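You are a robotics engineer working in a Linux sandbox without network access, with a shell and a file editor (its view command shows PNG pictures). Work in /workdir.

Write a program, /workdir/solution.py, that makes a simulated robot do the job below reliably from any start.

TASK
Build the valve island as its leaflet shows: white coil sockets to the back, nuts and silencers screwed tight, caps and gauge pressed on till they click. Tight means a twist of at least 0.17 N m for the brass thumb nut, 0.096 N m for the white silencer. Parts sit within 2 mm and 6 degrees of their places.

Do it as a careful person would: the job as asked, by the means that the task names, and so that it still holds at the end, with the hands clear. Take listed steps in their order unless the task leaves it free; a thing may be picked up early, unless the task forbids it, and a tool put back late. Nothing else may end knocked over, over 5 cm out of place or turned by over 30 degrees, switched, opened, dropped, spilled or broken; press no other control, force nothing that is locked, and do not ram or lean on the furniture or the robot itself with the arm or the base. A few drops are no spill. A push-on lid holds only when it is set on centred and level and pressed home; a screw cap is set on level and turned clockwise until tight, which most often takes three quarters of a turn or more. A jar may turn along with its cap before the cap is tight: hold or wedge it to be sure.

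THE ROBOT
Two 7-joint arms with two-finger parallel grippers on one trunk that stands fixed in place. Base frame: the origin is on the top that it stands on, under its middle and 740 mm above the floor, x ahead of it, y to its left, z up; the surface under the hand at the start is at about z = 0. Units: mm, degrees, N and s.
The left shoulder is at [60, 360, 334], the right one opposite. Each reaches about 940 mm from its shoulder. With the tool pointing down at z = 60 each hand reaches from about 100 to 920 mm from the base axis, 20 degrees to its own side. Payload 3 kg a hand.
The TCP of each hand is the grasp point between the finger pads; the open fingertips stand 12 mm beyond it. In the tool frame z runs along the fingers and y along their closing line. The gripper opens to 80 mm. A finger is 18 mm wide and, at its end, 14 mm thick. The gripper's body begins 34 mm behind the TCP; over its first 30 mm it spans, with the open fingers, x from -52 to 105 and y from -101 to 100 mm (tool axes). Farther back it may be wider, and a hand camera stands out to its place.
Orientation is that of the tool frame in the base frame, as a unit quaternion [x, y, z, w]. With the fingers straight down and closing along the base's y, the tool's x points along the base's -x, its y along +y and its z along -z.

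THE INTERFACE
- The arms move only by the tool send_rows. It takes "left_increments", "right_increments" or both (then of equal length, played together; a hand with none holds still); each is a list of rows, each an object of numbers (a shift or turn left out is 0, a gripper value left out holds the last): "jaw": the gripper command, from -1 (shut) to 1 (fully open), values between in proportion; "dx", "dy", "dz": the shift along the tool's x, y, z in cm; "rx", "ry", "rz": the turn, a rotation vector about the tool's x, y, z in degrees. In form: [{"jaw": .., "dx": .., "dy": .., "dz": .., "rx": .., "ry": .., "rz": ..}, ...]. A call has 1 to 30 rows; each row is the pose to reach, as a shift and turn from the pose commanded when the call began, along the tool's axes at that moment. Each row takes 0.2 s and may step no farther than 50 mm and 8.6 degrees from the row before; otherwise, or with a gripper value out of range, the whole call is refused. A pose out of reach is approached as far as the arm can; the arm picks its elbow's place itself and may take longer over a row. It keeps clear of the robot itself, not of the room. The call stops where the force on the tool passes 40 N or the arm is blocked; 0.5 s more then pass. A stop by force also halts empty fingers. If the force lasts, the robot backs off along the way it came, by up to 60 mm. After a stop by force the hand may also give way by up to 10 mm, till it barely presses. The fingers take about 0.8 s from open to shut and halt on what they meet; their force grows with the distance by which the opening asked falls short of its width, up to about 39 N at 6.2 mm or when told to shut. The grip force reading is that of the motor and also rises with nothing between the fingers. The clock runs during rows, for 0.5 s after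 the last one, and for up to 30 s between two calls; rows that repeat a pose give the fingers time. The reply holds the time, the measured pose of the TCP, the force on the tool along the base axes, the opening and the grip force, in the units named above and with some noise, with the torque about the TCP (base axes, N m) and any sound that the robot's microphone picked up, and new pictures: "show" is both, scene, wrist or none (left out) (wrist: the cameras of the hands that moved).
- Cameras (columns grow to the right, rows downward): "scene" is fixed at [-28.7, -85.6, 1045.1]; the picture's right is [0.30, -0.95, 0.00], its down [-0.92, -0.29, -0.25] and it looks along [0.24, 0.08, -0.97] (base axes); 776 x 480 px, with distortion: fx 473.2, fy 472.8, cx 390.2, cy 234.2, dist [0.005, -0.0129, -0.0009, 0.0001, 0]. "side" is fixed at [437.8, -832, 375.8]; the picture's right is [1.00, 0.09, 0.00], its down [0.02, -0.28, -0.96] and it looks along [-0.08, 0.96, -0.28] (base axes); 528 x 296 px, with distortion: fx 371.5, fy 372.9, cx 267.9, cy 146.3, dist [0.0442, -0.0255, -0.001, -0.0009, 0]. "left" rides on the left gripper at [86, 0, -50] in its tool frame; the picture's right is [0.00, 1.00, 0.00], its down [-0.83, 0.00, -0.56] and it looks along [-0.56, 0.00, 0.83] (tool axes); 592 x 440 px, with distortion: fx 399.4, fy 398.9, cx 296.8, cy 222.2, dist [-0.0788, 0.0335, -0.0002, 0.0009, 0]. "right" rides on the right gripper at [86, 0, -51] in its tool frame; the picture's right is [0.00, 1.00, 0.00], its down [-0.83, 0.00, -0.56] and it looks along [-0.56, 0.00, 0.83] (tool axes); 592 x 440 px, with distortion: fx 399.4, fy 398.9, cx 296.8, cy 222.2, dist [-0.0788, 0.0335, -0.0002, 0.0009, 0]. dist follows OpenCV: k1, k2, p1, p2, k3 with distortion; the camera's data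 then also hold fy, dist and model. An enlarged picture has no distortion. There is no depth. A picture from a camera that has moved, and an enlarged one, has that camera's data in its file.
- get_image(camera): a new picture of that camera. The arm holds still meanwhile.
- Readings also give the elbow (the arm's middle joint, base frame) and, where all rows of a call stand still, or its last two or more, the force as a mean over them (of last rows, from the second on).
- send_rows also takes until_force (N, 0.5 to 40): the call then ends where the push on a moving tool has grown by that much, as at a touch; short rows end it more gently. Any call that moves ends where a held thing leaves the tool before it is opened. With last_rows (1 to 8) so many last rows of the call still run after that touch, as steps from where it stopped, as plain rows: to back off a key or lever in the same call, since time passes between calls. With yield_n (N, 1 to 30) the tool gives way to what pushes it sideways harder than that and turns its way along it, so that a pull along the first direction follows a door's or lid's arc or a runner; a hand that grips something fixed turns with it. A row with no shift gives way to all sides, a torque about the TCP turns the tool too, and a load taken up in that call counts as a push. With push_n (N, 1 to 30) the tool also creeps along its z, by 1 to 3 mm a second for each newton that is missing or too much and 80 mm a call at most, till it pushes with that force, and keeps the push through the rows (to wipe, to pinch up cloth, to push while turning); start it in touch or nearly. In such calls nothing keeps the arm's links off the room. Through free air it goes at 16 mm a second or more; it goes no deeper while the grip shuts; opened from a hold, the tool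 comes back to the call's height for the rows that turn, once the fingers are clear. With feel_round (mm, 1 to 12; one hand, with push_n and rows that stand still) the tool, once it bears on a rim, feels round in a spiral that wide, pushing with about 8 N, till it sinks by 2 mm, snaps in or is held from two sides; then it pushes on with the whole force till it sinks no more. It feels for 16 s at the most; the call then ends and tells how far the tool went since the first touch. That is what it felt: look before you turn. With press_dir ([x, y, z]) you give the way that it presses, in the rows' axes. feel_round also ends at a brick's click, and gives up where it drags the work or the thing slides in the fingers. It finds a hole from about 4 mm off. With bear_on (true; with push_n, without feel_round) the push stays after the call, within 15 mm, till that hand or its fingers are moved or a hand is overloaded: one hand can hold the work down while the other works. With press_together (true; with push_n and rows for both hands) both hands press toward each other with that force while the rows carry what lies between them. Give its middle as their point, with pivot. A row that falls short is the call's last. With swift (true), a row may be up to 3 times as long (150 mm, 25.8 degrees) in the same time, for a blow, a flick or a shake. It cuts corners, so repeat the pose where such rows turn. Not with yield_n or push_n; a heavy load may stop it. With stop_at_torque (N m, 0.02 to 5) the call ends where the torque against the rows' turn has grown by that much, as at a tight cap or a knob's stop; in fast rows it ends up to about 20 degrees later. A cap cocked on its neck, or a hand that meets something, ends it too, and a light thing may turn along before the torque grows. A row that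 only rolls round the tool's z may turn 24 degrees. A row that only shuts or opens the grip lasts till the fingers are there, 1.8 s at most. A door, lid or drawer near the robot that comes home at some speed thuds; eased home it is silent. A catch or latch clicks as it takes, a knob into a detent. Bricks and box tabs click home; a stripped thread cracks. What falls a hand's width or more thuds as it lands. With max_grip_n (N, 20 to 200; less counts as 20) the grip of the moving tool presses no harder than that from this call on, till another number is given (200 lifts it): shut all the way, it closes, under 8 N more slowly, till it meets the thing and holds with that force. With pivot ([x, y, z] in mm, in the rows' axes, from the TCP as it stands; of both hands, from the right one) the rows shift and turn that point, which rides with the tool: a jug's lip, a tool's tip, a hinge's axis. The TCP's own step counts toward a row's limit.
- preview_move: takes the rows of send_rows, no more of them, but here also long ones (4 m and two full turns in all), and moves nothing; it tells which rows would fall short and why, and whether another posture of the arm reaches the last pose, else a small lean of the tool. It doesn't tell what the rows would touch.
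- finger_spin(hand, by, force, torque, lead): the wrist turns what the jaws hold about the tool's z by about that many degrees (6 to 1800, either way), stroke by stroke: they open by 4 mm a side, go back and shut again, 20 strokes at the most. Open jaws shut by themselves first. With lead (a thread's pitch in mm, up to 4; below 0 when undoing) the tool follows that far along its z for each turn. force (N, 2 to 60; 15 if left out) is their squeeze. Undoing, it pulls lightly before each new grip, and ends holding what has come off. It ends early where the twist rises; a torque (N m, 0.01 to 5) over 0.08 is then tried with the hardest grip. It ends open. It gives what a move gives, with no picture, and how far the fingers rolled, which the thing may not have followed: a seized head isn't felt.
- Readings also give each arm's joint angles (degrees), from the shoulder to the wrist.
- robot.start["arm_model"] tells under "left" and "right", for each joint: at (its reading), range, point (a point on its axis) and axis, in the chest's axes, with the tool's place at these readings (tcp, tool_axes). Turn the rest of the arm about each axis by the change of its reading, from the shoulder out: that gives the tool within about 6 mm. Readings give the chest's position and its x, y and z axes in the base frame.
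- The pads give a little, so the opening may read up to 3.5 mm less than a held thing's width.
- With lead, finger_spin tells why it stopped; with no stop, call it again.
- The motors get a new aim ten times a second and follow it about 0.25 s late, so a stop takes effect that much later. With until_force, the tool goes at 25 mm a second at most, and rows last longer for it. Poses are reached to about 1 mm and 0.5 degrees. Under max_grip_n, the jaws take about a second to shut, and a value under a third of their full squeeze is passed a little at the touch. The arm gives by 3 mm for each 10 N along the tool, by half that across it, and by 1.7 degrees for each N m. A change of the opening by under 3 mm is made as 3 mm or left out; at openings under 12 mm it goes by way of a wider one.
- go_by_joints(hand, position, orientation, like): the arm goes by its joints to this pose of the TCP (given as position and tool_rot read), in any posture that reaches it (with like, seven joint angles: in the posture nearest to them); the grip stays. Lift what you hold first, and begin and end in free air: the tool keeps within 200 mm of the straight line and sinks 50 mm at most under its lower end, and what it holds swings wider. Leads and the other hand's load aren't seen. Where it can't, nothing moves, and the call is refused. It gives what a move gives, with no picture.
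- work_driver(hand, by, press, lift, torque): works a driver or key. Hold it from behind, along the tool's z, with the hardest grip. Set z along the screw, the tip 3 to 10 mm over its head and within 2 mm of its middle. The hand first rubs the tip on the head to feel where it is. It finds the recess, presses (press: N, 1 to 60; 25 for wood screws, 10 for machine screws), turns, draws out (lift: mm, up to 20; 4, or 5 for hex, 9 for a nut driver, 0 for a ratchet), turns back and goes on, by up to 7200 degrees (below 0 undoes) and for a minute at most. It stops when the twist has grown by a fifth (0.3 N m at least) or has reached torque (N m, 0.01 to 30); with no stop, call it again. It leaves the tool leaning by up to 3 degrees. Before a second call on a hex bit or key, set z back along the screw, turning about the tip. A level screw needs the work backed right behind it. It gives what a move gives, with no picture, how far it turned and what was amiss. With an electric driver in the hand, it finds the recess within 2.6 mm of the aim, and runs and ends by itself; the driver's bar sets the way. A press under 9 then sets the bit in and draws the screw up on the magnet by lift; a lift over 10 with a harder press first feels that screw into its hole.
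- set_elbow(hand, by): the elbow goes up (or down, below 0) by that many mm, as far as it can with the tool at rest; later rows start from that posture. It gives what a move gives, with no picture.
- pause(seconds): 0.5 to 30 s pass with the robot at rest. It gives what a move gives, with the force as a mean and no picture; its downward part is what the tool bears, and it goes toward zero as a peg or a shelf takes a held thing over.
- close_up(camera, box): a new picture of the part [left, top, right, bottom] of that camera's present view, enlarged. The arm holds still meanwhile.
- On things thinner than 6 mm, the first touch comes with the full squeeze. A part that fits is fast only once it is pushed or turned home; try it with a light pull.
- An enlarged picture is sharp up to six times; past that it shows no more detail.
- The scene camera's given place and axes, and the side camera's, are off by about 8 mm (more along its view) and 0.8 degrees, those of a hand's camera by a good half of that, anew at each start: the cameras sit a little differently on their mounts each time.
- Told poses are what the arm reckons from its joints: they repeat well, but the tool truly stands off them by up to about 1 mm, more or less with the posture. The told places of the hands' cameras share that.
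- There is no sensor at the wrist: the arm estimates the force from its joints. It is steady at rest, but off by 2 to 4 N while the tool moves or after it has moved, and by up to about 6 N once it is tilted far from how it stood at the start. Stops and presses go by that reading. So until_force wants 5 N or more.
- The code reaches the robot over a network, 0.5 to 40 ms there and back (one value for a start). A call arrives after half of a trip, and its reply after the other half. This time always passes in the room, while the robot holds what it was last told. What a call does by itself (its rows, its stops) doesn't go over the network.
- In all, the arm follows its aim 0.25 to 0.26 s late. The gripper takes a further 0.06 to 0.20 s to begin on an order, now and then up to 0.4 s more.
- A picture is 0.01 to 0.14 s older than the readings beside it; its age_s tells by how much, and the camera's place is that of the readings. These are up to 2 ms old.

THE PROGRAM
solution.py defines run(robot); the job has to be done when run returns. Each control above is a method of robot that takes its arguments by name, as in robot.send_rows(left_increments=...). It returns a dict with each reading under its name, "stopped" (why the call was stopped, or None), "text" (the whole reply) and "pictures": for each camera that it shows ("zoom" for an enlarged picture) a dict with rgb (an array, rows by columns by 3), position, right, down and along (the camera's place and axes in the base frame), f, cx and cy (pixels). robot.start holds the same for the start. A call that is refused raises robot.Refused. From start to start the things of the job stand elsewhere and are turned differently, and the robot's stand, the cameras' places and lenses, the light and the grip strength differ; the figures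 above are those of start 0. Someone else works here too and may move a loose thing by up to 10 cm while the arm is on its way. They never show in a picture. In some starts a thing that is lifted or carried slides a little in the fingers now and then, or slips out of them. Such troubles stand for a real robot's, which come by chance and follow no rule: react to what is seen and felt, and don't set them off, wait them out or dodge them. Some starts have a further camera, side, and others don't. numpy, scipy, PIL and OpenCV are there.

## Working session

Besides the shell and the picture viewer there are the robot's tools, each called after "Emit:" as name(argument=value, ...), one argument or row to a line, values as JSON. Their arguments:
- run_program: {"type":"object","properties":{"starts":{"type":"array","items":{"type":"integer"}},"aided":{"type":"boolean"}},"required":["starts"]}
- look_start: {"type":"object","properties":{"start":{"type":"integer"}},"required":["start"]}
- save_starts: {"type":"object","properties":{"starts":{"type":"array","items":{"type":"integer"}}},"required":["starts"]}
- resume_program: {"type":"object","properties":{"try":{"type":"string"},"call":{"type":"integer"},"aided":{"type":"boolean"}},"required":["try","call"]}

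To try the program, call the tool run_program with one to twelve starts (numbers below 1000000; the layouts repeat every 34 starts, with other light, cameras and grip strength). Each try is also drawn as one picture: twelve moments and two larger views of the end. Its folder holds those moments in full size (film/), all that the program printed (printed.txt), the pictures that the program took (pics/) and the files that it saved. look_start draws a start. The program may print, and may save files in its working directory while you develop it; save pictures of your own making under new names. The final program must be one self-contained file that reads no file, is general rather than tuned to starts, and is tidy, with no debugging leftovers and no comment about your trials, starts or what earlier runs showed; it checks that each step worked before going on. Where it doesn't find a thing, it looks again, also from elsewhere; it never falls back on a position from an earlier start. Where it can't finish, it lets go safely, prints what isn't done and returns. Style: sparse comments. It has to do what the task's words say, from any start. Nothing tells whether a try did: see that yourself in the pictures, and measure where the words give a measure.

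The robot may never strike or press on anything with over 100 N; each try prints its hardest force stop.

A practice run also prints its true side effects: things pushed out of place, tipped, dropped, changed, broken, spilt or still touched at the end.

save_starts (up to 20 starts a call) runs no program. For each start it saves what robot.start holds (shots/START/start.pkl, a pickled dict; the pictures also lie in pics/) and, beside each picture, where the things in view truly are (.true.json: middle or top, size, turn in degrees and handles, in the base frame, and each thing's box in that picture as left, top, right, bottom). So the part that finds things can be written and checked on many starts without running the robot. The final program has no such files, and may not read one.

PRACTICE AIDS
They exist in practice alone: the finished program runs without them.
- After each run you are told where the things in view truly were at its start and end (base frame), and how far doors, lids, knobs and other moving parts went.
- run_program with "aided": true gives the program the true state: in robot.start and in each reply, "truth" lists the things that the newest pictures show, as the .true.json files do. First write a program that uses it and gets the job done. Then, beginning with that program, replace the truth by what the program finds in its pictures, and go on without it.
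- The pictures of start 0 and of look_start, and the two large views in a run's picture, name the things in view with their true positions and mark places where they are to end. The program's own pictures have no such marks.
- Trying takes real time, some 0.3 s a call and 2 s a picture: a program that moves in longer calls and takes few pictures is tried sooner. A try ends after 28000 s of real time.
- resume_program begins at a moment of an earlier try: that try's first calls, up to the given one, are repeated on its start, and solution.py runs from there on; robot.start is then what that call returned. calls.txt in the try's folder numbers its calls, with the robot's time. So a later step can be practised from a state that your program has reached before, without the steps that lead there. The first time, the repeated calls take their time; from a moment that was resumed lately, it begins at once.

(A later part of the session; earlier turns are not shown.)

Emit:
run_program(
  starts=[222,223,224,225,226,227,228,229,230,231,232,233],
)

```text
start 222: the program ran to its end; ended at 1770 s after 822 calls; force stops 1, the hardest at 40 N; side effects: none; picture: runs/017_start222/film.png
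truly, at the start (base frame, mm): orange seal plate middle [295.0, 347.0, 17.0], turned -98.0 degrees; orange seal plate middle [288.0, 296.0, 17.0], turned -98.0 degrees; orange seal plate middle [280.0, 244.0, 17.0], turned -98.0 degrees; orange seal plate middle [272.0, 193.0, 17.0], turned -98.0 degrees; blue valve middle [194.0, -46.0, 35.0], turned 100.0 degrees; red valve middle [124.0, 98.0, 35.0], turned -55.0 degrees; green valve middle [490.0, 279.0, 35.0], turned -43.0 degrees; black blanking block middle [94.0, 171.0, 16.0], turned 135.0 degrees; clamp bar middle [353.0, 260.0, 18.0], turned -98.0 degrees; solenoid coil middle [373.0, -193.0, 14.0], turned -75.0 degrees; solenoid coil middle [171.0, -224.0, 14.0], turned -128.0 degrees; solenoid coil middle [286.0, -378.0, 14.0], turned 48.0 degrees; brass thumb nut middle [132.0, -123.0, 8.0], turned 129.0 degrees; brass thumb nut middle [304.0, -203.0, 8.0], turned 107.0 degrees; yellow coil cap middle [396.0, -64.0, 7.0], turned 91.0 degrees; yellow coil cap middle [422.0, -158.0, 7.0], turned 57.0 degrees
truly, at the end (base frame, mm): orange seal plate middle [293.0, -71.0, 30.0], turned -90.0 degrees; orange seal plate middle [293.0, -37.0, 31.0], turned -90.0 degrees; orange seal plate middle [293.0, -3.0, 31.0], turned -90.0 degrees; orange seal plate middle [293.0, 31.0, 31.0], turned -90.0 degrees; blue valve middle [293.0, 31.0, 68.0], turned -90.0 degrees; red valve middle [293.0, -3.0, 68.0], turned -90.0 degrees; green valve middle [293.0, -71.0, 67.0], turned -90.0 degrees; black blanking block middle [293.0, -37.0, 49.0], turned 90.0 degrees; clamp bar middle [278.0, -20.0, 69.0], turned -90.0 degrees; solenoid coil middle [310.0, 31.0, 79.0], turned -89.0 degrees; solenoid coil middle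 [311.0, -3.0, 79.0], turned -89.0 degrees; solenoid coil middle [310.0, -71.0, 79.0], turned -91.0 degrees; brass thumb nut middle [278.0, 68.0, 81.0], turned -171.0 degrees; brass thumb nut middle [278.0, -108.0, 80.0], turned 99.0 degrees; yellow coil cap middle [306.0, -71.0, 100.0], turned 151.0 degrees; yellow coil cap middle [306.0, 31.0, 100.0], turned 87.0 degrees
nut: the nut could not be turned (the force on the tool passed its limit at 40 N (the readings are from after the stop); the commanded pose is now the measured one)
cap: the cap was not gripped
cap: the cap is not where it was

start 223: the program ran to its end; ended at 1889 s after 1225 calls; force stops 0; side effects: none; picture: runs/017_start223/film.png
truly, at the start (base frame, mm): orange seal plate middle [371.0, 591.0, 17.0], turned -85.0 degrees; orange seal plate middle [376.0, 540.0, 17.0], turned -85.0 degrees; orange seal plate middle [381.0, 488.0, 17.0], turned -85.0 degrees; orange seal plate middle [385.0, 436.0, 17.0], turned -85.0 degrees; blue valve middle [158.0, 679.0, 35.0], turned 65.0 degrees; green valve middle [185.0, 387.0, 35.0], turned -169.0 degrees; black blanking block middle [403.0, 178.0, 16.0], turned -143.0 degrees; clamp bar middle [448.0, 520.0, 18.0], turned -85.0 degrees; solenoid coil middle [203.0, 61.0, 14.0], turned -87.0 degrees; solenoid coil middle [266.0, -41.0, 14.0], turned -92.0 degrees; solenoid coil middle [288.0, -103.0, 14.0], turned 73.0 degrees; brass thumb nut middle [181.0, 222.0, 8.0], turned 134.0 degrees; brass thumb nut middle [155.0, 27.0, 8.0], turned 163.0 degrees; yellow coil cap middle [326.0, 0.0, 7.0], turned -92.0 degrees; yellow coil cap middle [78.0, -4.0, 7.0], turned 163.0 degrees; yellow coil cap middle [180.0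, -209.0, 7.0], turned -76.0 degrees
truly, at the end (base frame, mm): orange seal plate middle [293.0, 281.0, 31.0], turned -90.0 degrees; orange seal plate middle [293.0, 247.0, 31.0], turned 90.0 degrees; orange seal plate middle [293.0, 213.0, 31.0], turned 90.0 degrees; orange seal plate middle [293.0, 179.0, 30.0], turned 90.0 degrees; blue valve middle [293.0, 281.0, 68.0], turned -89.0 degrees; red valve middle [293.0, 248.0, 68.0], turned -90.0 degrees; green valve middle [293.0, 179.0, 67.0], turned -89.0 degrees; black blanking block middle [293.0, 214.0, 49.0], turned 90.0 degrees; clamp bar middle [278.0, 230.0, 69.0], turned 90.0 degrees; solenoid coil middle [310.0, 282.0, 79.0], turned -89.0 degrees; solenoid coil middle [310.0, 248.0, 79.0], turned -91.0 degrees; solenoid coil middle [310.0, 179.0, 79.0], turned -90.0 degrees; brass thumb nut middle [278.0, 142.0, 80.0], turned 178.0 degrees; brass thumb nut middle [278.0, 318.0, 80.0], turned 163.0 degrees; yellow coil cap middle [306.0, 281.0, 100.0], turned 15.0 degrees; yellow coil cap middle [306.0, 179.0, 100.0], turned 29.0 degrees
block: the block is not where it was

start 224: the program ran to its end; ended at 2001 s after 1106 calls; force stops 1, the hardest at 40 N; side effects: none; picture: runs/017_start224/film.png
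truly, at the start (base frame, mm): orange seal plate middle [283.0, 407.0, 17.0], turned -88.0 degrees; orange seal plate middle [285.0, 355.0, 17.0], turned -88.0 degrees; orange seal plate middle [286.0, 303.0, 17.0], turned -88.0 degrees; orange seal plate middle [288.0, 251.0, 17.0], turned -88.0 degrees; blue valve middle [192.0, 512.0, 35.0], turned 134.0 degrees; red valve middle [410.0, 61.0, 35.0], turned -18.0 degrees; green valve middle [503.0, 345.0, 35.0], turned -43.0 degrees; black blanking block middle [173.0, 203.0, 16.0], turned 153.0 degrees; clamp bar middle [355.0, 332.0, 18.0], turned -88.0 degrees; solenoid coil middle [233.0, -102.0, 14.0], turned 54.0 degrees; solenoid coil middle [292.0, -137.0, 14.0], turned -64.0 degrees; solenoid coil middle [310.0, -331.0, 14.0], turned -76.0 degrees; brass thumb nut middle [444.0, -114.0, 8.0], turned 154.0 degrees; brass thumb nut middle [184.0, -206.0, 8.0], turned -69.0 degrees; yellow coil cap middle [153.0, 2.0, 7.0], turned -63.0 degrees; yellow coil cap middle [358.0, -255.0, 7.0], turned 89.0 degrees
truly, at the end (base frame, mm): orange seal plate middle [293.0, -21.0, 30.0], turned 90.0 degrees; orange seal plate middle [293.0, 13.0, 31.0], turned -90.0 degrees; orange seal plate middle [293.0, 47.0, 31.0], turned -90.0 degrees; orange seal plate middle [293.0, 81.0, 31.0], turned -90.0 degrees; blue valve middle [293.0, 81.0, 68.0], turned -90.0 degrees; red valve middle [293.0, 47.0, 68.0], turned -90.0 degrees; green valve middle [293.0, -21.0, 67.0], turned -90.0 degrees; black blanking block middle [293.0, 13.0, 49.0], turned -89.0 degrees; clamp bar middle [278.0, 31.0, 69.0], turned -90.0 degrees; solenoid coil middle [311.0, 81.0, 79.0], turned -89.0 degrees; solenoid coil middle [311.0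, -22.0, 79.0], turned -90.0 degrees; solenoid coil middle [310.0, 47.0, 79.0], turned -91.0 degrees; brass thumb nut middle [278.0, -58.0, 80.0], turned 40.0 degrees; brass thumb nut middle [278.0, 118.0, 81.0], turned 17.0 degrees; yellow coil cap middle [306.0, -21.0, 100.0], turned -3.0 degrees; yellow coil cap middle [306.0, 47.0, 100.0], turned 151.0 degrees
nut: the nut could not be turned (the force on the tool passed its limit at 40 N (the readings are from after the stop); the commanded pose is now the measured one)

start 225: the program ran to its end; ended at 1861 s after 978 calls; force stops 0; side effects: none; picture: runs/017_start225/film.png
truly, at the start (base frame, mm): orange seal plate middle [343.0, 371.0, 17.0], turned -85.0 degrees; orange seal plate middle [347.0, 319.0, 17.0], turned -85.0 degrees; orange seal plate middle [351.0, 267.0, 17.0], turned -85.0 degrees; orange seal plate middle [356.0, 215.0, 17.0], turned -85.0 degrees; blue valve middle [252.0, 345.0, 35.0], turned 68.0 degrees; red valve middle [174.0, 219.0, 35.0], turned 83.0 degrees; green valve middle [543.0, 283.0, 35.0], turned -96.0 degrees; black blanking block middle [432.0, -14.0, 16.0], turned 68.0 degrees; clamp bar middle [419.0, 299.0, 18.0], turned -85.0 degrees; solenoid coil middle [303.0, -148.0, 14.0], turned -45.0 degrees; solenoid coil middle [281.0, -196.0, 14.0], turned -91.0 degrees; solenoid coil middle [357.0, -337.0, 14.0], turned -147.0 degrees; brass thumb nut middle [136.0, -175.0, 8.0], turned -47.0 degrees; brass thumb nut middle [210.0, -229.0, 8.0], turned -115.0 degrees; yellow coil cap middle [348.0, 38.0, 7.0], turned -6.0 degrees; yellow coil cap middle [352.0, -224.0, 7.0], turned 87.0 degrees
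truly, at the end (base frame, mm): orange seal plate middle [293.0, -21.0, 30.0], turned 90.0 degrees; orange seal plate middle [293.0, 13.0, 31.0], turned -90.0 degrees; orange seal plate middle [293.0, 47.0, 31.0], turned -90.0 degrees; orange seal plate middle [293.0, 81.0, 31.0], turned -91.0 degrees; blue valve middle [293.0, 81.0, 67.0], turned -90.0 degrees; red valve middle [293.0, 47.0, 67.0], turned -90.0 degrees; green valve middle [293.0, -21.0, 67.0], turned -90.0 degrees; black blanking block middle [293.0, 13.0, 49.0], turned 90.0 degrees; clamp bar middle [278.0, 30.0, 69.0], turned 90.0 degrees; solenoid coil middle [310.0, -22.0, 79.0], turned -90.0 degrees; solenoid coil middle [311.0, 81.0, 79.0], turned -90.0 degrees; solenoid coil middle [311.0, 46.0, 79.0], turned -90.0 degrees; brass thumb nut middle [278.0, -58.0, 80.0], turned -80.0 degrees; brass thumb nut middle [278.0, 118.0, 80.0], turned 38.0 degrees; yellow coil cap middle [306.0, 81.0, 100.0], turned 54.0 degrees; yellow coil cap middle [306.0, 47.0, 100.0], turned 101.0 degrees
block: no room for the fingers at the block
bar: the bar is not home
nut: the nut was not gripped
nut: the nut is not where it was

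start 226: the program ran to its end; ended at 1969 s after 987 calls; force stops 0; side effects: none; picture: runs/017_start226/film.png
truly, at the start (base frame, mm): orange seal plate middle [398.0, 640.0, 17.0], turned -103.0 degrees; orange seal plate middle [386.0, 589.0, 17.0], turned -103.0 degrees; orange seal plate middle [375.0, 539.0, 17.0], turned -103.0 degrees; orange seal plate middle [363.0, 488.0, 17.0], turned -103.0 degrees; blue valve middle [111.0, 659.0, 35.0], turned -156.0 degrees; red valve middle [465.0, 314.0, 35.0], turned 17.0 degrees; green valve middle [243.0, 410.0, 35.0], turned 59.0 degrees; black blanking block middle [244.0, 556.0, 16.0], turned 33.0 degrees; clamp bar middle [449.0, 548.0, 18.0], turned -103.0 degrees; solenoid coil middle [158.0, 86.0, 14.0], turned -56.0 degrees; solenoid coil middle [297.0, 14.0, 14.0], turned -89.0 degrees; solenoid coil middle [242.0, -69.0, 14.0], turned -116.0 degrees; brass thumb nut middle [354.0, 17.0, 8.0], turned 53.0 degrees; brass thumb nut middle [151.0, -29.0, 8.0], turned -82.0 degrees; yellow coil cap middle [228.0, 163.0, 7.0], turned -137.0 degrees; yellow coil cap middle [390.0, 88.0, 7.0], turned 98.0 degrees
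truly, at the end (base frame, mm): orange seal plate middle [293.0, 281.0, 31.0], turned -90.0 degrees; orange seal plate middle [293.0, 179.0, 30.0], turned 90.0 degrees; blue valve middle [293.0, 281.0, 68.0], turned -89.0 degrees; red valve middle [293.0, 247.0, 68.0], turned -90.0 degrees; green valve middle [293.0, 179.0, 67.0], turned -90.0 degrees; black blanking block middle [293.0, 213.0, 49.0], turned 90.0 degrees; clamp bar middle [278.0, 230.0, 69.0], turned 90.0 degrees; solenoid coil middle [311.0, 179.0, 79.0], turned -90.0 degrees; solenoid coil middle [311.0, 282.0, 79.0], turned -90.0 degrees; solenoid coil middle [310.0, 247.0, 79.0], turned -90.0 degrees; brass thumb nut middle [278.0, 318.0, 80.0], turned 17.0 degrees; brass thumb nut middle [278.0, 142.0, 80.0], turned -174.0 degrees; yellow coil cap middle [306.0, 247.0, 100.0], turned 104.0 degrees; yellow coil cap middle [306.0, 282.0, 100.0], turned 173.0 degrees; yellow coil cap middle [306.0, 179.0, 100.0], turned 81.0 degrees; white silencer middle [316.0, 102.0, 41.0], turned -129.0 degrees
block: the block is not where it was
block: the robot declines all ways for the arm
bar: the bar slipped out of the fingers
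silencer: the silencer slipped out of the fingers

start 227: the program ran to its end; ended at 1965 s after 1092 calls; force stops 0; side effects: none; picture: runs/017_start227/film.png
truly, at the start (base frame, mm): orange seal plate middle [308.0, 400.0, 17.0], turned -122.0 degrees; orange seal plate middle [280.0, 356.0, 17.0], turned -122.0 degrees; orange seal plate middle [253.0, 312.0, 17.0], turned -122.0 degrees; orange seal plate middle [225.0, 267.0, 17.0], turned -122.0 degrees; blue valve middle [454.0, 50.0, 35.0], turned -60.0 degrees; red valve middle [471.0, 264.0, 35.0], turned -42.0 degrees; green valve middle [186.0, 139.0, 35.0], turned 109.0 degrees; black blanking block middle [378.0, 0.0, 16.0], turned -81.0 degrees; clamp bar middle [326.0, 297.0, 18.0], turned -122.0 degrees; solenoid coil middle [237.0, -180.0, 14.0], turned -92.0 degrees; solenoid coil middle [289.0, -213.0, 14.0], turned 78.0 degrees; solenoid coil middle [397.0, -362.0, 14.0], turned -107.0 degrees; brass thumb nut middle [467.0, -51.0, 8.0], turned -179.0 degrees; brass thumb nut middle [247.0, -310.0, 8.0], turned 110.0 degrees; yellow coil cap middle [223.0, -43.0, 7.0], turned -40.0 degrees; yellow coil cap middle [339.0, -230.0, 7.0], turned 86.0 degrees
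truly, at the end (base frame, mm): orange seal plate middle [293.0, -3.0, 31.0], turned 89.0 degrees; orange seal plate middle [293.0, 31.0, 31.0], turned -89.0 degrees; orange seal plate middle [293.0, -71.0, 30.0], turned -90.0 degrees; orange seal plate middle [293.0, -37.0, 31.0], turned -89.0 degrees; blue valve middle [293.0, 31.0, 68.0], turned -91.0 degrees; red valve middle [293.0, -3.0, 68.0], turned -91.0 degrees; green valve middle [293.0, -71.0, 67.0], turned -90.0 degrees; black blanking block middle [293.0, -37.0, 49.0], turned -90.0 degrees; clamp bar middle [278.0, -20.0, 69.0], turned 90.0 degrees; solenoid coil middle [310.0, -3.0, 79.0], turned -90.0 degrees; solenoid coil middle [311.0, -70.0, 79.0], turned -91.0 degrees; solenoid coil middle [311.0, 30.0, 79.0], turned -90.0 degrees; brass thumb nut middle [278.0, 68.0, 80.0], turned -102.0 degrees; brass thumb nut middle [278.0, -108.0, 80.0], turned 178.0 degrees; yellow coil cap middle [306.0, -71.0, 100.0], turned -36.0 degrees; yellow coil cap middle [306.0, 31.0, 100.0], turned 93.0 degrees
blue valve: the blue valve slipped out of the fingers
bar: the bar slipped out of the fingers
nut: the nut slipped out of the fingers
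coil: the coil slipped out of the fingers
coil: the coil was not gripped
coil: the coil is not where it was

start 228: the program ran to its end; ended at 1878 s after 1229 calls; force stops 0; side effects: none; picture: runs/017_start228/film.png
truly, at the start (base frame, mm): orange seal plate middle [399.0, 599.0, 17.0], turned -105.0 degrees; orange seal plate middle [385.0, 548.0, 17.0], turned -105.0 degrees; orange seal plate middle [371.0, 498.0, 17.0], turned -105.0 degrees; orange seal plate middle [358.0, 448.0, 17.0], turned -105.0 degrees; blue valve middle [265.0, 450.0, 35.0], turned 23.0 degrees; red valve middle [127.0, 648.0, 35.0], turned 10.0 degrees; green valve middle [382.0, 294.0, 35.0], turned 115.0 degrees; black blanking block middle [273.0, 556.0, 16.0], turned 146.0 degrees; clamp bar middle [446.0, 505.0, 18.0], turned -105.0 degrees; solenoid coil middle [229.0, 35.0, 14.0], turned -162.0 degrees; solenoid coil middle [297.0, 23.0, 14.0], turned -71.0 degrees; solenoid coil middle [206.0, -75.0, 14.0], turned -47.0 degrees; brass thumb nut middle [54.0, 171.0, 8.0], turned -64.0 degrees; brass thumb nut middle [75.0, 81.0, 8.0], turned -143.0 degrees; yellow coil cap middle [333.0, 68.0, 7.0], turned -161.0 degrees; yellow coil cap middle [367.0, -39.0, 7.0], turned 64.0 degrees
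truly, at the end (base frame, mm): orange seal plate middle [293.0, 247.0, 31.0], turned 90.0 degrees; orange seal plate middle [293.0, 213.0, 31.0], turned -90.0 degrees; orange seal plate middle [293.0, 281.0, 31.0], turned -90.0 degrees; orange seal plate middle [293.0, 179.0, 30.0], turned -91.0 degrees; blue valve middle [293.0, 281.0, 68.0], turned -90.0 degrees; red valve middle [293.0, 248.0, 68.0], turned -90.0 degrees; green valve middle [293.0, 179.0, 67.0], turned -90.0 degrees; black blanking block middle [293.0, 213.0, 49.0], turned -90.0 degrees; clamp bar middle [278.0, 230.0, 69.0], turned 90.0 degrees; solenoid coil middle [310.0, 282.0, 79.0], turned -89.0 degrees; solenoid coil middle [311.0, 248.0, 79.0], turned -90.0 degrees; solenoid coil middle [310.0, 180.0, 79.0], turned -90.0 degrees; brass thumb nut middle [278.0, 318.0, 80.0], turned -13.0 degrees; brass thumb nut middle [278.0, 142.0, 80.0], turned -159.0 degrees; yellow coil cap middle [306.0, 247.0, 100.0], turned 170.0 degrees; yellow coil cap middle [306.0, 281.0, 100.0], turned 152.0 degrees
block: the block was not gripped
block: the block is not where it was

start 229: the program ran to its end; ended at 1917 s after 1225 calls; force stops 1, the hardest at 40 N; side effects: none; picture: runs/017_start229/film.png
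truly, at the start (base frame, mm): orange seal plate middle [360.0, 279.0, 17.0], turned -106.0 degrees; orange seal plate middle [346.0, 229.0, 17.0], turned -106.0 degrees; orange seal plate middle [332.0, 179.0, 17.0], turned -106.0 degrees; orange seal plate middle [318.0, 129.0, 17.0], turned -106.0 degrees; blue valve middle [220.0, 306.0, 35.0], turned 127.0 degrees; red valve middle [222.0, 177.0, 35.0], turned 12.0 degrees; green valve middle [113.0, 31.0, 35.0], turned 78.0 degrees; black blanking block middle [415.0, 380.0, 16.0], turned -124.0 degrees; clamp bar middle [406.0, 185.0, 18.0], turned -106.0 degrees; solenoid coil middle [224.0, -144.0, 14.0], turned -88.0 degrees; solenoid coil middle [242.0, -320.0, 14.0], turned -114.0 degrees; solenoid coil middle [325.0, -470.0, 14.0], turned -33.0 degrees; brass thumb nut middle [162.0, -51.0, 8.0], turned -15.0 degrees; brass thumb nut middle [211.0, -371.0, 8.0], turned -136.0 degrees; yellow coil cap middle [134.0, -162.0, 7.0], turned -15.0 degrees; yellow coil cap middle [318.0, -246.0, 7.0], turned 93.0 degrees
truly, at the end (base frame, mm): orange seal plate middle [293.0, -53.0, 31.0], turned -90.0 degrees; orange seal plate middle [293.0, -19.0, 30.0], turned -90.0 degrees; orange seal plate middle [293.0, -121.0, 30.0], turned 90.0 degrees; orange seal plate middle [293.0, -87.0, 31.0], turned -90.0 degrees; blue valve middle [293.0, -19.0, 67.0], turned -91.0 degrees; red valve middle [293.0, -53.0, 67.0], turned -90.0 degrees; green valve middle [293.0, -121.0, 67.0], turned -90.0 degrees; black blanking block middle [293.0, -87.0, 49.0], turned 90.0 degrees; clamp bar middle [278.0, -70.0, 69.0], turned 90.0 degrees; solenoid coil middle [310.0, -121.0, 79.0], turned -90.0 degrees; solenoid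 coil middle [310.0, -19.0, 79.0], turned -90.0 degrees; solenoid coil middle [310.0, -53.0, 79.0], turned -90.0 degrees; brass thumb nut middle [278.0, 18.0, 80.0], turned 163.0 degrees; brass thumb nut middle [278.0, -158.0, 80.0], turned 130.0 degrees; yellow coil cap middle [306.0, -53.0, 100.0], turned 15.0 degrees; yellow coil cap middle [306.0, -19.0, 100.0], turned 108.0 degrees
cap: the cap was not gripped
cap: the cap is not where it was

start 230: the program ran to its end; ended at 1727 s after 1063 calls; force stops 0; side effects: none; picture: runs/017_start230/film.png
truly, at the start (base frame, mm): orange seal plate middle [280.0, 262.0, 17.0], turned -85.0 degrees; orange seal plate middle [284.0, 210.0, 17.0], turned -85.0 degrees; orange seal plate middle [289.0, 158.0, 17.0], turned -85.0 degrees; orange seal plate middle [294.0, 106.0, 17.0], turned -85.0 degrees; blue valve middle [323.0, 342.0, 35.0], turned -19.0 degrees; red valve middle [432.0, -27.0, 35.0], turned -172.0 degrees; green valve middle [90.0, 41.0, 35.0], turned 82.0 degrees; black blanking block middle [35.0, 161.0, 16.0], turned 171.0 degrees; clamp bar middle [356.0, 190.0, 18.0], turned -85.0 degrees; solenoid coil middle [189.0, -209.0, 14.0], turned -103.0 degrees; solenoid coil middle [277.0, -270.0, 14.0], turned -125.0 degrees; solenoid coil middle [185.0, -273.0, 14.0], turned -76.0 degrees; brass thumb nut middle [436.0, -125.0, 8.0], turned -154.0 degrees; brass thumb nut middle [122.0, -204.0, 8.0], turned 167.0 degrees; yellow coil cap middle [350.0, -83.0, 7.0], turned -128.0 degrees; yellow coil cap middle [350.0, -351.0, 7.0], turned 96.0 degrees
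truly, at the end (base frame, mm): orange seal plate middle [293.0, -121.0, 30.0], turned -90.0 degrees; orange seal plate middle [293.0, -87.0, 31.0], turned -90.0 degrees; orange seal plate middle [293.0, -53.0, 30.0], turned -90.0 degrees; orange seal plate middle [293.0, -19.0, 30.0], turned -90.0 degrees; blue valve middle [293.0, -19.0, 67.0], turned -91.0 degrees; red valve middle [293.0, -53.0, 67.0], turned -90.0 degrees; green valve middle [293.0, -121.0, 67.0], turned -90.0 degrees; black blanking block middle [293.0, -87.0, 49.0], turned -90.0 degrees; clamp bar middle [277.0, -70.0, 69.0], turned 90.0 degrees; solenoid coil middle [310.0, -20.0, 79.0], turned -91.0 degrees; solenoid coil middle [310.0, -121.0, 79.0], turned -91.0 degrees; solenoid coil middle [311.0, -53.0, 79.0], turned -90.0 degrees; brass thumb nut middle [278.0, 18.0, 80.0], turned 138.0 degrees; brass thumb nut middle [278.0, -158.0, 80.0], turned -29.0 degrees; yellow coil cap middle [306.0, -19.0, 100.0], turned -53.0 degrees; yellow coil cap middle [306.0, -53.0, 100.0], turned 111.0 degrees
coil: the coil slipped out of the fingers
coil: the hand met something at the coil
coil: the coil is not where it was
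silencer: the hands cannot get at it
silencer: the hands cannot get at it
Not done: silencer, gauge

start 231: the program ran to its end; ended at 1782 s after 959 calls; force stops 0; side effects: none; picture: runs/017_start231/film.png
truly, at the start (base frame, mm): orange seal plate middle [354.0, 418.0, 17.0], turned -86.0 degrees; orange seal plate middle [357.0, 366.0, 17.0], turned -86.0 degrees; orange seal plate middle [361.0, 315.0, 17.0], turned -86.0 degrees; orange seal plate middle [364.0, 263.0, 17.0], turned -86.0 degrees; blue valve middle [277.0, 230.0, 35.0], turned -11.0 degrees; red valve middle [204.0, 396.0, 35.0], turned 38.0 degrees; green valve middle [88.0, 210.0, 35.0], turned -174.0 degrees; black blanking block middle [419.0, 109.0, 16.0], turned 13.0 degrees; clamp bar middle [429.0, 345.0, 18.0], turned -86.0 degrees; solenoid coil middle [388.0, -20.0, 14.0], turned -19.0 degrees; solenoid coil middle [339.0, -160.0, 14.0], turned -119.0 degrees; solenoid coil middle [433.0, -298.0, 14.0], turned 91.0 degrees; brass thumb nut middle [469.0, 18.0, 8.0], turned -34.0 degrees; brass thumb nut middle [250.0, -163.0, 8.0], turned 103.0 degrees; yellow coil cap middle [381.0, -97.0, 7.0], turned -15.0 degrees; yellow coil cap middle [290.0, -259.0, 7.0], turned 127.0 degrees
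truly, at the end (base frame, mm): orange seal plate middle [293.0, 13.0, 31.0], turned -90.0 degrees; orange seal plate middle [293.0, 47.0, 31.0], turned 90.0 degrees; orange seal plate middle [293.0, 81.0, 31.0], turned 91.0 degrees; orange seal plate middle [293.0, -21.0, 30.0], turned -90.0 degrees; blue valve middle [293.0, 81.0, 68.0], turned -91.0 degrees; red valve middle [293.0, 47.0, 67.0], turned -91.0 degrees; green valve middle [293.0, -21.0, 67.0], turned -90.0 degrees; black blanking block middle [293.0, 13.0, 49.0], turned 90.0 degrees; clamp bar middle [278.0, 30.0, 69.0], turned 90.0 degrees; solenoid coil middle [311.0, 81.0, 79.0], turned -90.0 degrees; solenoid coil middle [311.0, 46.0, 79.0], turned -90.0 degrees; solenoid coil middle [311.0, -20.0, 79.0], turned -91.0 degrees; brass thumb nut middle [278.0, 118.0, 80.0], turned 11.0 degrees; brass thumb nut middle [278.0, -58.0, 80.0], turned 95.0 degrees; yellow coil cap middle [306.0, 81.0, 100.0], turned 45.0 degrees; yellow coil cap middle [306.0, 47.0, 100.0], turned 172.0 degrees

start 232: the program ran to its end; ended at 1764 s after 1287 calls; force stops 0; side effects: none; picture: runs/017_start232/film.png
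truly, at the start (base frame, mm): orange seal plate middle [388.0, 327.0, 17.0], turned -99.0 degrees; orange seal plate middle [380.0, 276.0, 17.0], turned -99.0 degrees; orange seal plate middle [372.0, 224.0, 17.0], turned -99.0 degrees; orange seal plate middle [364.0, 173.0, 17.0], turned -99.0 degrees; blue valve middle [414.0, -9.0, 35.0], turned -70.0 degrees; red valve middle [165.0, -118.0, 35.0], turned -103.0 degrees; green valve middle [94.0, 209.0, 35.0], turned 53.0 degrees; black blanking block middle [209.0, 106.0, 16.0], turned -79.0 degrees; clamp bar middle [445.0, 239.0, 18.0], turned -99.0 degrees; solenoid coil middle [276.0, -255.0, 14.0], turned 152.0 degrees; solenoid coil middle [190.0, -261.0, 14.0], turned -94.0 degrees; solenoid coil middle [301.0, -388.0, 14.0], turned -86.0 degrees; brass thumb nut middle [418.0, -71.0, 8.0], turned 1.0 degrees; brass thumb nut middle [199.0, -324.0, 8.0], turned -77.0 degrees; yellow coil cap middle [121.0, -168.0, 7.0], turned 13.0 degrees; yellow coil cap middle [350.0, -347.0, 7.0], turned 90.0 degrees
truly, at the end (base frame, mm): orange seal plate middle [293.0, -121.0, 30.0], turned -90.0 degrees; orange seal plate middle [293.0, -87.0, 31.0], turned -90.0 degrees; orange seal plate middle [293.0, -53.0, 31.0], turned -90.0 degrees; orange seal plate middle [293.0, -19.0, 31.0], turned -89.0 degrees; blue valve middle [293.0, -19.0, 68.0], turned -90.0 degrees; red valve middle [293.0, -53.0, 68.0], turned -90.0 degrees; green valve middle [293.0, -121.0, 67.0], turned -90.0 degrees; black blanking block middle [293.0, -87.0, 49.0], turned -90.0 degrees; clamp bar middle [278.0, -70.0, 69.0], turned 90.0 degrees; solenoid coil middle [311.0, -54.0, 79.0], turned -90.0 degrees; solenoid coil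 middle [310.0, -121.0, 79.0], turned -90.0 degrees; solenoid coil middle [310.0, -20.0, 79.0], turned -89.0 degrees; brass thumb nut middle [278.0, 18.0, 80.0], turned -69.0 degrees; brass thumb nut middle [278.0, -158.0, 80.0], turned 163.0 degrees; yellow coil cap middle [306.0, -19.0, 100.0], turned 14.0 degrees; yellow coil cap middle [306.0, -121.0, 100.0], turned -180.0 degrees
Clearing the way: no way to set the silencer down
Clearing the way: the silencer was not gripped
Clearing the way: no room for the fingers at the silencer
red valve: the silencer is not where it was
coil: the robot declines all ways for the arm
silencer: the hands cannot get at it
silencer: the hands cannot get at it
Not done: silencer, gauge

start 233: the program ran to its end; ended at 2167 s after 1046 calls; force stops 0; side effects: none; picture: runs/017_start233/film.png
truly, at the start (base frame, mm): orange seal plate middle [312.0, 685.0, 17.0], turned -88.0 degrees; orange seal plate middle [313.0, 633.0, 17.0], turned -88.0 degrees; orange seal plate middle [315.0, 581.0, 17.0], turned -88.0 degrees; orange seal plate middle [316.0, 529.0, 17.0], turned -88.0 degrees; blue valve middle [141.0, 684.0, 35.0], turned -75.0 degrees; red valve middle [225.0, 523.0, 35.0], turned -64.0 degrees; green valve middle [297.0, 795.0, 35.0], turned -172.0 degrees; black blanking block middle [450.0, 621.0, 16.0], turned 159.0 degrees; clamp bar middle [384.0, 608.0, 18.0], turned -88.0 degrees; solenoid coil middle [368.0, 297.0, 14.0], turned 18.0 degrees; solenoid coil middle [168.0, 46.0, 14.0], turned -78.0 degrees; solenoid coil middle [348.0, -28.0, 14.0], turned 42.0 degrees; brass thumb nut middle [214.0, 289.0, 8.0], turned -3.0 degrees; brass thumb nut middle [311.0, 137.0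, 8.0], turned 123.0 degrees; yellow coil cap middle [422.0, 294.0, 7.0], turned 85.0 degrees; yellow coil cap middle [268.0, 35.0, 7.0], turned -46.0 degrees
truly, at the end (base frame, mm): orange seal plate middle [293.0, 279.0, 30.0], turned 90.0 degrees; orange seal plate middle [293.0, 381.0, 31.0], turned 91.0 degrees; orange seal plate middle [293.0, 347.0, 31.0], turned -90.0 degrees; orange seal plate middle [293.0, 313.0, 31.0], turned -90.0 degrees; blue valve middle [293.0, 381.0, 68.0], turned -90.0 degrees; red valve middle [293.0, 347.0, 68.0], turned -89.0 degrees; green valve middle [292.0, 279.0, 67.0], turned -89.0 degrees; black blanking block middle [293.0, 313.0, 49.0], turned 90.0 degrees; clamp bar middle [277.0, 330.0, 69.0], turned 90.0 degrees; solenoid coil middle [310.0, 348.0, 79.0], turned -89.0 degrees; solenoid coil middle [310.0, 279.0, 79.0], turned -90.0 degrees; solenoid coil middle [310.0, 381.0, 79.0], turned -90.0 degrees; brass thumb nut middle [278.0, 418.0, 80.0], turned 73.0 degrees; brass thumb nut middle [278.0, 242.0, 80.0], turned 110.0 degrees; yellow coil cap middle [306.0, 347.0, 100.0], turned 145.0 degrees; yellow coil cap middle [306.0, 381.0, 100.0], turned -1.0 degrees
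seal: no way to set the seal down
seal: the arm cannot go down there
silencer: the silencer does not go in
gauge: the hands cannot get at it
gauge: the hands cannot get at it
Not done: gauge
```

```bash
cd /workdir; for s in 230 232 233; do ls runs/017_start$s; ls runs/017_start$s/pics | wc -l; cat runs/017_start$s/printed.txt; done; sed -n 150,314p src/pb_work.py
```

```text
calls.txt
film
film.png
pics
printed.txt
solution.py
186
coil: the coil slipped out of the fingers
coil: the hand met something at the coil
coil: the coil is not where it was
silencer: the hands cannot get at it
silencer: the hands cannot get at it
Not done: silencer, gauge
calls.txt
film
film.png
pics
printed.txt
solution.py
188
Clearing the way: no way to set the silencer down
Clearing the way: the silencer was not gripped
Clearing the way: no room for the fingers at the silencer
red valve: the silencer is not where it was
coil: the robot declines all ways for the arm
silencer: the hands cannot get at it
silencer: the hands cannot get at it
Not done: silencer, gauge
calls.txt
film
film.png
pics
printed.txt
solution.py
192
seal: no way to set the seal down
seal: the arm cannot go down there
silencer: the silencer does not go in
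gauge: the hands cannot get at it
gauge: the hands cannot get at it
Not done: gauge
        self.rig.glide(hand, self.go_over(hand, stance, max(45, height + 30)))
        self.lower(hand, shift(z=height) @ stance.T, step=5)
        self.check_load(hand)

    def unload(self, hand, T):
        """From now on the load counts as a thing that lies at T."""
        part = self.room.loads[hand][0]
        part.T, self.room.loads[hand] = T, None
        self.room.replace([], [part])

    def withdraw(self, hand, opening):
        self.rig.jaws(hand, opening)
        above = self.room.over(self.rig.tool(hand), 45)
        self.rig.back_off(hand, above, above @ shift(z=-30), step=12)

    def set_down(self, hand, stance, T):
        self.descend(hand, stance)
        self.unload(hand, T)
        self.withdraw(hand, stance.opening)

    def put_plan(self, hand, berth):
        self.rise(hand, 45)
        self.check_load(hand)
        try:
            return self.planner.put_held(hand, self.room.loads[hand][1], self.hold.width, berth)
        except Trouble:
            self.planner.failed.append((hand, self.source.T))
            raise

    def insert(self, hand, berth):
        """Brings the load into the berth; gives its pose at home, the tool's pose with it there, and the stance."""
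        loads, gripped, by_eye = self.room.loads, self.room.loads[hand], True
        for _ in range(3):
            goal, planned = self.put_plan(hand, berth)
            self.descend(hand, planned, berth.entry + 12 - planned.lift)
            T, stance = self.aim(hand, berth, goal, by_eye)
            if stance:
                self.lower(hand, shift(z=berth.entry + 3) @ T)
                if berth.seat(self, hand, T, stance):
                    return goal, shift(*(self.rig.tool(hand) - T)[:2, 3]) @ T, stance
                self.planner.failed.append((hand, T))
                # A small shift in the fingers may have been seen wrongly, so the next try goes by the grip.
                by_eye = alike(loads[hand][1], gripped[1], 1.5, 2) or not alike(loads[hand][1], gripped[1], 9, 9)
                loads[hand] = loads[hand] if by_eye else gripped
        raise Trouble(f"the {berth.name} does not go in")

    def verify(self, hand, part, berth, tolerance):
        """Makes sure by eye that the part sits at home."""
        views = [self.rig.look(hand)]
        seen = self.finder.at_berth(views[0], part, berth)
        if seen.score < 0.33:
            self.rise(hand)
            if view := self.finder.close_look(part.centre):
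                views.append(view)
                seen = max(seen, self.finder.at_berth(view, part, berth), key=lambda t: t.score)
        if seen.score < 0.33 and not part.attached:
            askew = self.finder.askew(views, part, berth.entry)
            if self.finder.convincing(askew):
                seen = askew
            elif seen.score < 0.25:
                self.finder.lose(part)
                raise Trouble(f"the {part.name} did not stay in its place")
        off = untwist(inv(part.T) @ seen.T)
        off[2], off[5] = max(off[2], 0), off[5] * (KINDS[part.name].period != ROUND)
        if self.finder.convincing(seen) and (np.linalg.norm(off[:3]) > tolerance or np.linalg.norm(off[3:]) > 5):
            part.doubts += 1
            if part.doubts < 3:
                part.T = shift(z=off[2]) @ part.T if part.attached else seen.T
                self.room.update()
                raise Trouble(f"the {part.name} is not home")
            print(f"The {part.name} may not be quite home.")
        return off, seen.score

    def move(self, plan):
        hand, part, berth = plan.hand, plan.part, plan.berth
        if plan.hold is RAKE:
            return self.rake(plan)
        self.grip(plan)
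        if plan.place is plan.pick:
            goal, stance = pose(berth.T[:3, 3], part.T[:3, :3]), self.source
            T = shift(z=(goal - part.T)[2, 3]) @ stance.T
        elif berth.base is None:
            goal, stance = self.put_plan(hand, berth)
            self.set_down(hand, stance, berth.settled(goal))
            if plan.hold.rough or stance.lift > 7:
                self.finder.lose(part)
            return
        else:
            goal, T, stance = self.insert(hand, berth)
        self.unload(hand, goal)
        # Touch tells better than the eye that a part has gone all the way down its pins or its stem.
        part.steady, felt_home = True, not berth.fastened and (self.rig.tool(hand) - T)[2, 3] < 1.9
        try:
            berth.fasten(self, hand, part, T, stance)
        finally:
            self.withdraw(hand, stance.opening)
        self.verify(hand, part, berth, 3.5 if felt_home else 1.9)

    def put_back(self, hand):
        """Sets the load down where it was taken, or failing that on a free spot, or on whatever is under it."""
        part, held = self.room.loads[hand]
        rests = [None] if alike(self.source.T @ held, part.T, 3, 5) else []
        rests += [Rest(part, spot, tilt_of(part.T)) for spot in self.planner.free_spots(part)[:3]]
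        for rest in rests:
            try:
                self.rise(hand, 45)
                goal, stance = self.put_plan(hand, rest) if rest else (part.T, self.source)
                self.set_down(hand, stance, rest.settled(goal) if rest else goal)
            except Trouble as trouble:
                print(f"Putting the {part.name} down: {trouble}")
            if self.room.loads[hand] is None:
                return
        T = self.rig.tool(hand)
        self.lower(hand, shift(z=self.room.table - T[2, 3]) @ T, force=6)
        self.unload(hand, self.rig.tool(hand) @ held)
        self.finder.lose(part)
        self.withdraw(hand, self.hold.width + 12)

    def clear_hands(self):
        for hand in HANDS:
            if self.room.loads[hand]:
                self.put_back(hand)
            self.rise(hand)

    def clear_way(self, steps):
        """Takes away the parts that the next steps would shut in."""
        for _ in range(8):
            try:
                self.clear_hands()
                self.finder.find_lost()
                if (plan := self.planner.clearing_move(steps)) is None:
                    return
                self.move(plan)
            except Trouble as trouble:
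                print(f"Clearing the way: {trouble}")

    def fit_part(self, berth):
        """Gets a part of the berth's kind home in it, in as many moves and tries as that takes."""
        second_looks = 2
        for _ in range(24):
            try:
                self.clear_hands()
                self.finder.find_lost()
                parts = self.room.named(berth.name)
                parts = ([t for t in parts if t.attached and berth.has(t)] or [t for t in parts if t.loose]
                         or [self.finder.search(berth.name)])
                if parts[0] is None:
                    print(f"No {berth.name} was found.")
                    return False
                plan = self.planner.next_move(parts, berth)
                if plan is None:
                    if (second_looks := second_looks - 1) < 0:
                        return False
                    self.planner.start_afresh()
                    for part in parts:
                        if not part.attached:
                            self.finder.lose(part)
                    raise Trouble("the hands cannot get at it")
                self.move(plan)
                if plan.berth is berth:
                    plan.part.fitted = True
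                    return True
            except Trouble as trouble:
                print(f"{berth.name}: {trouble}")
        return False
```

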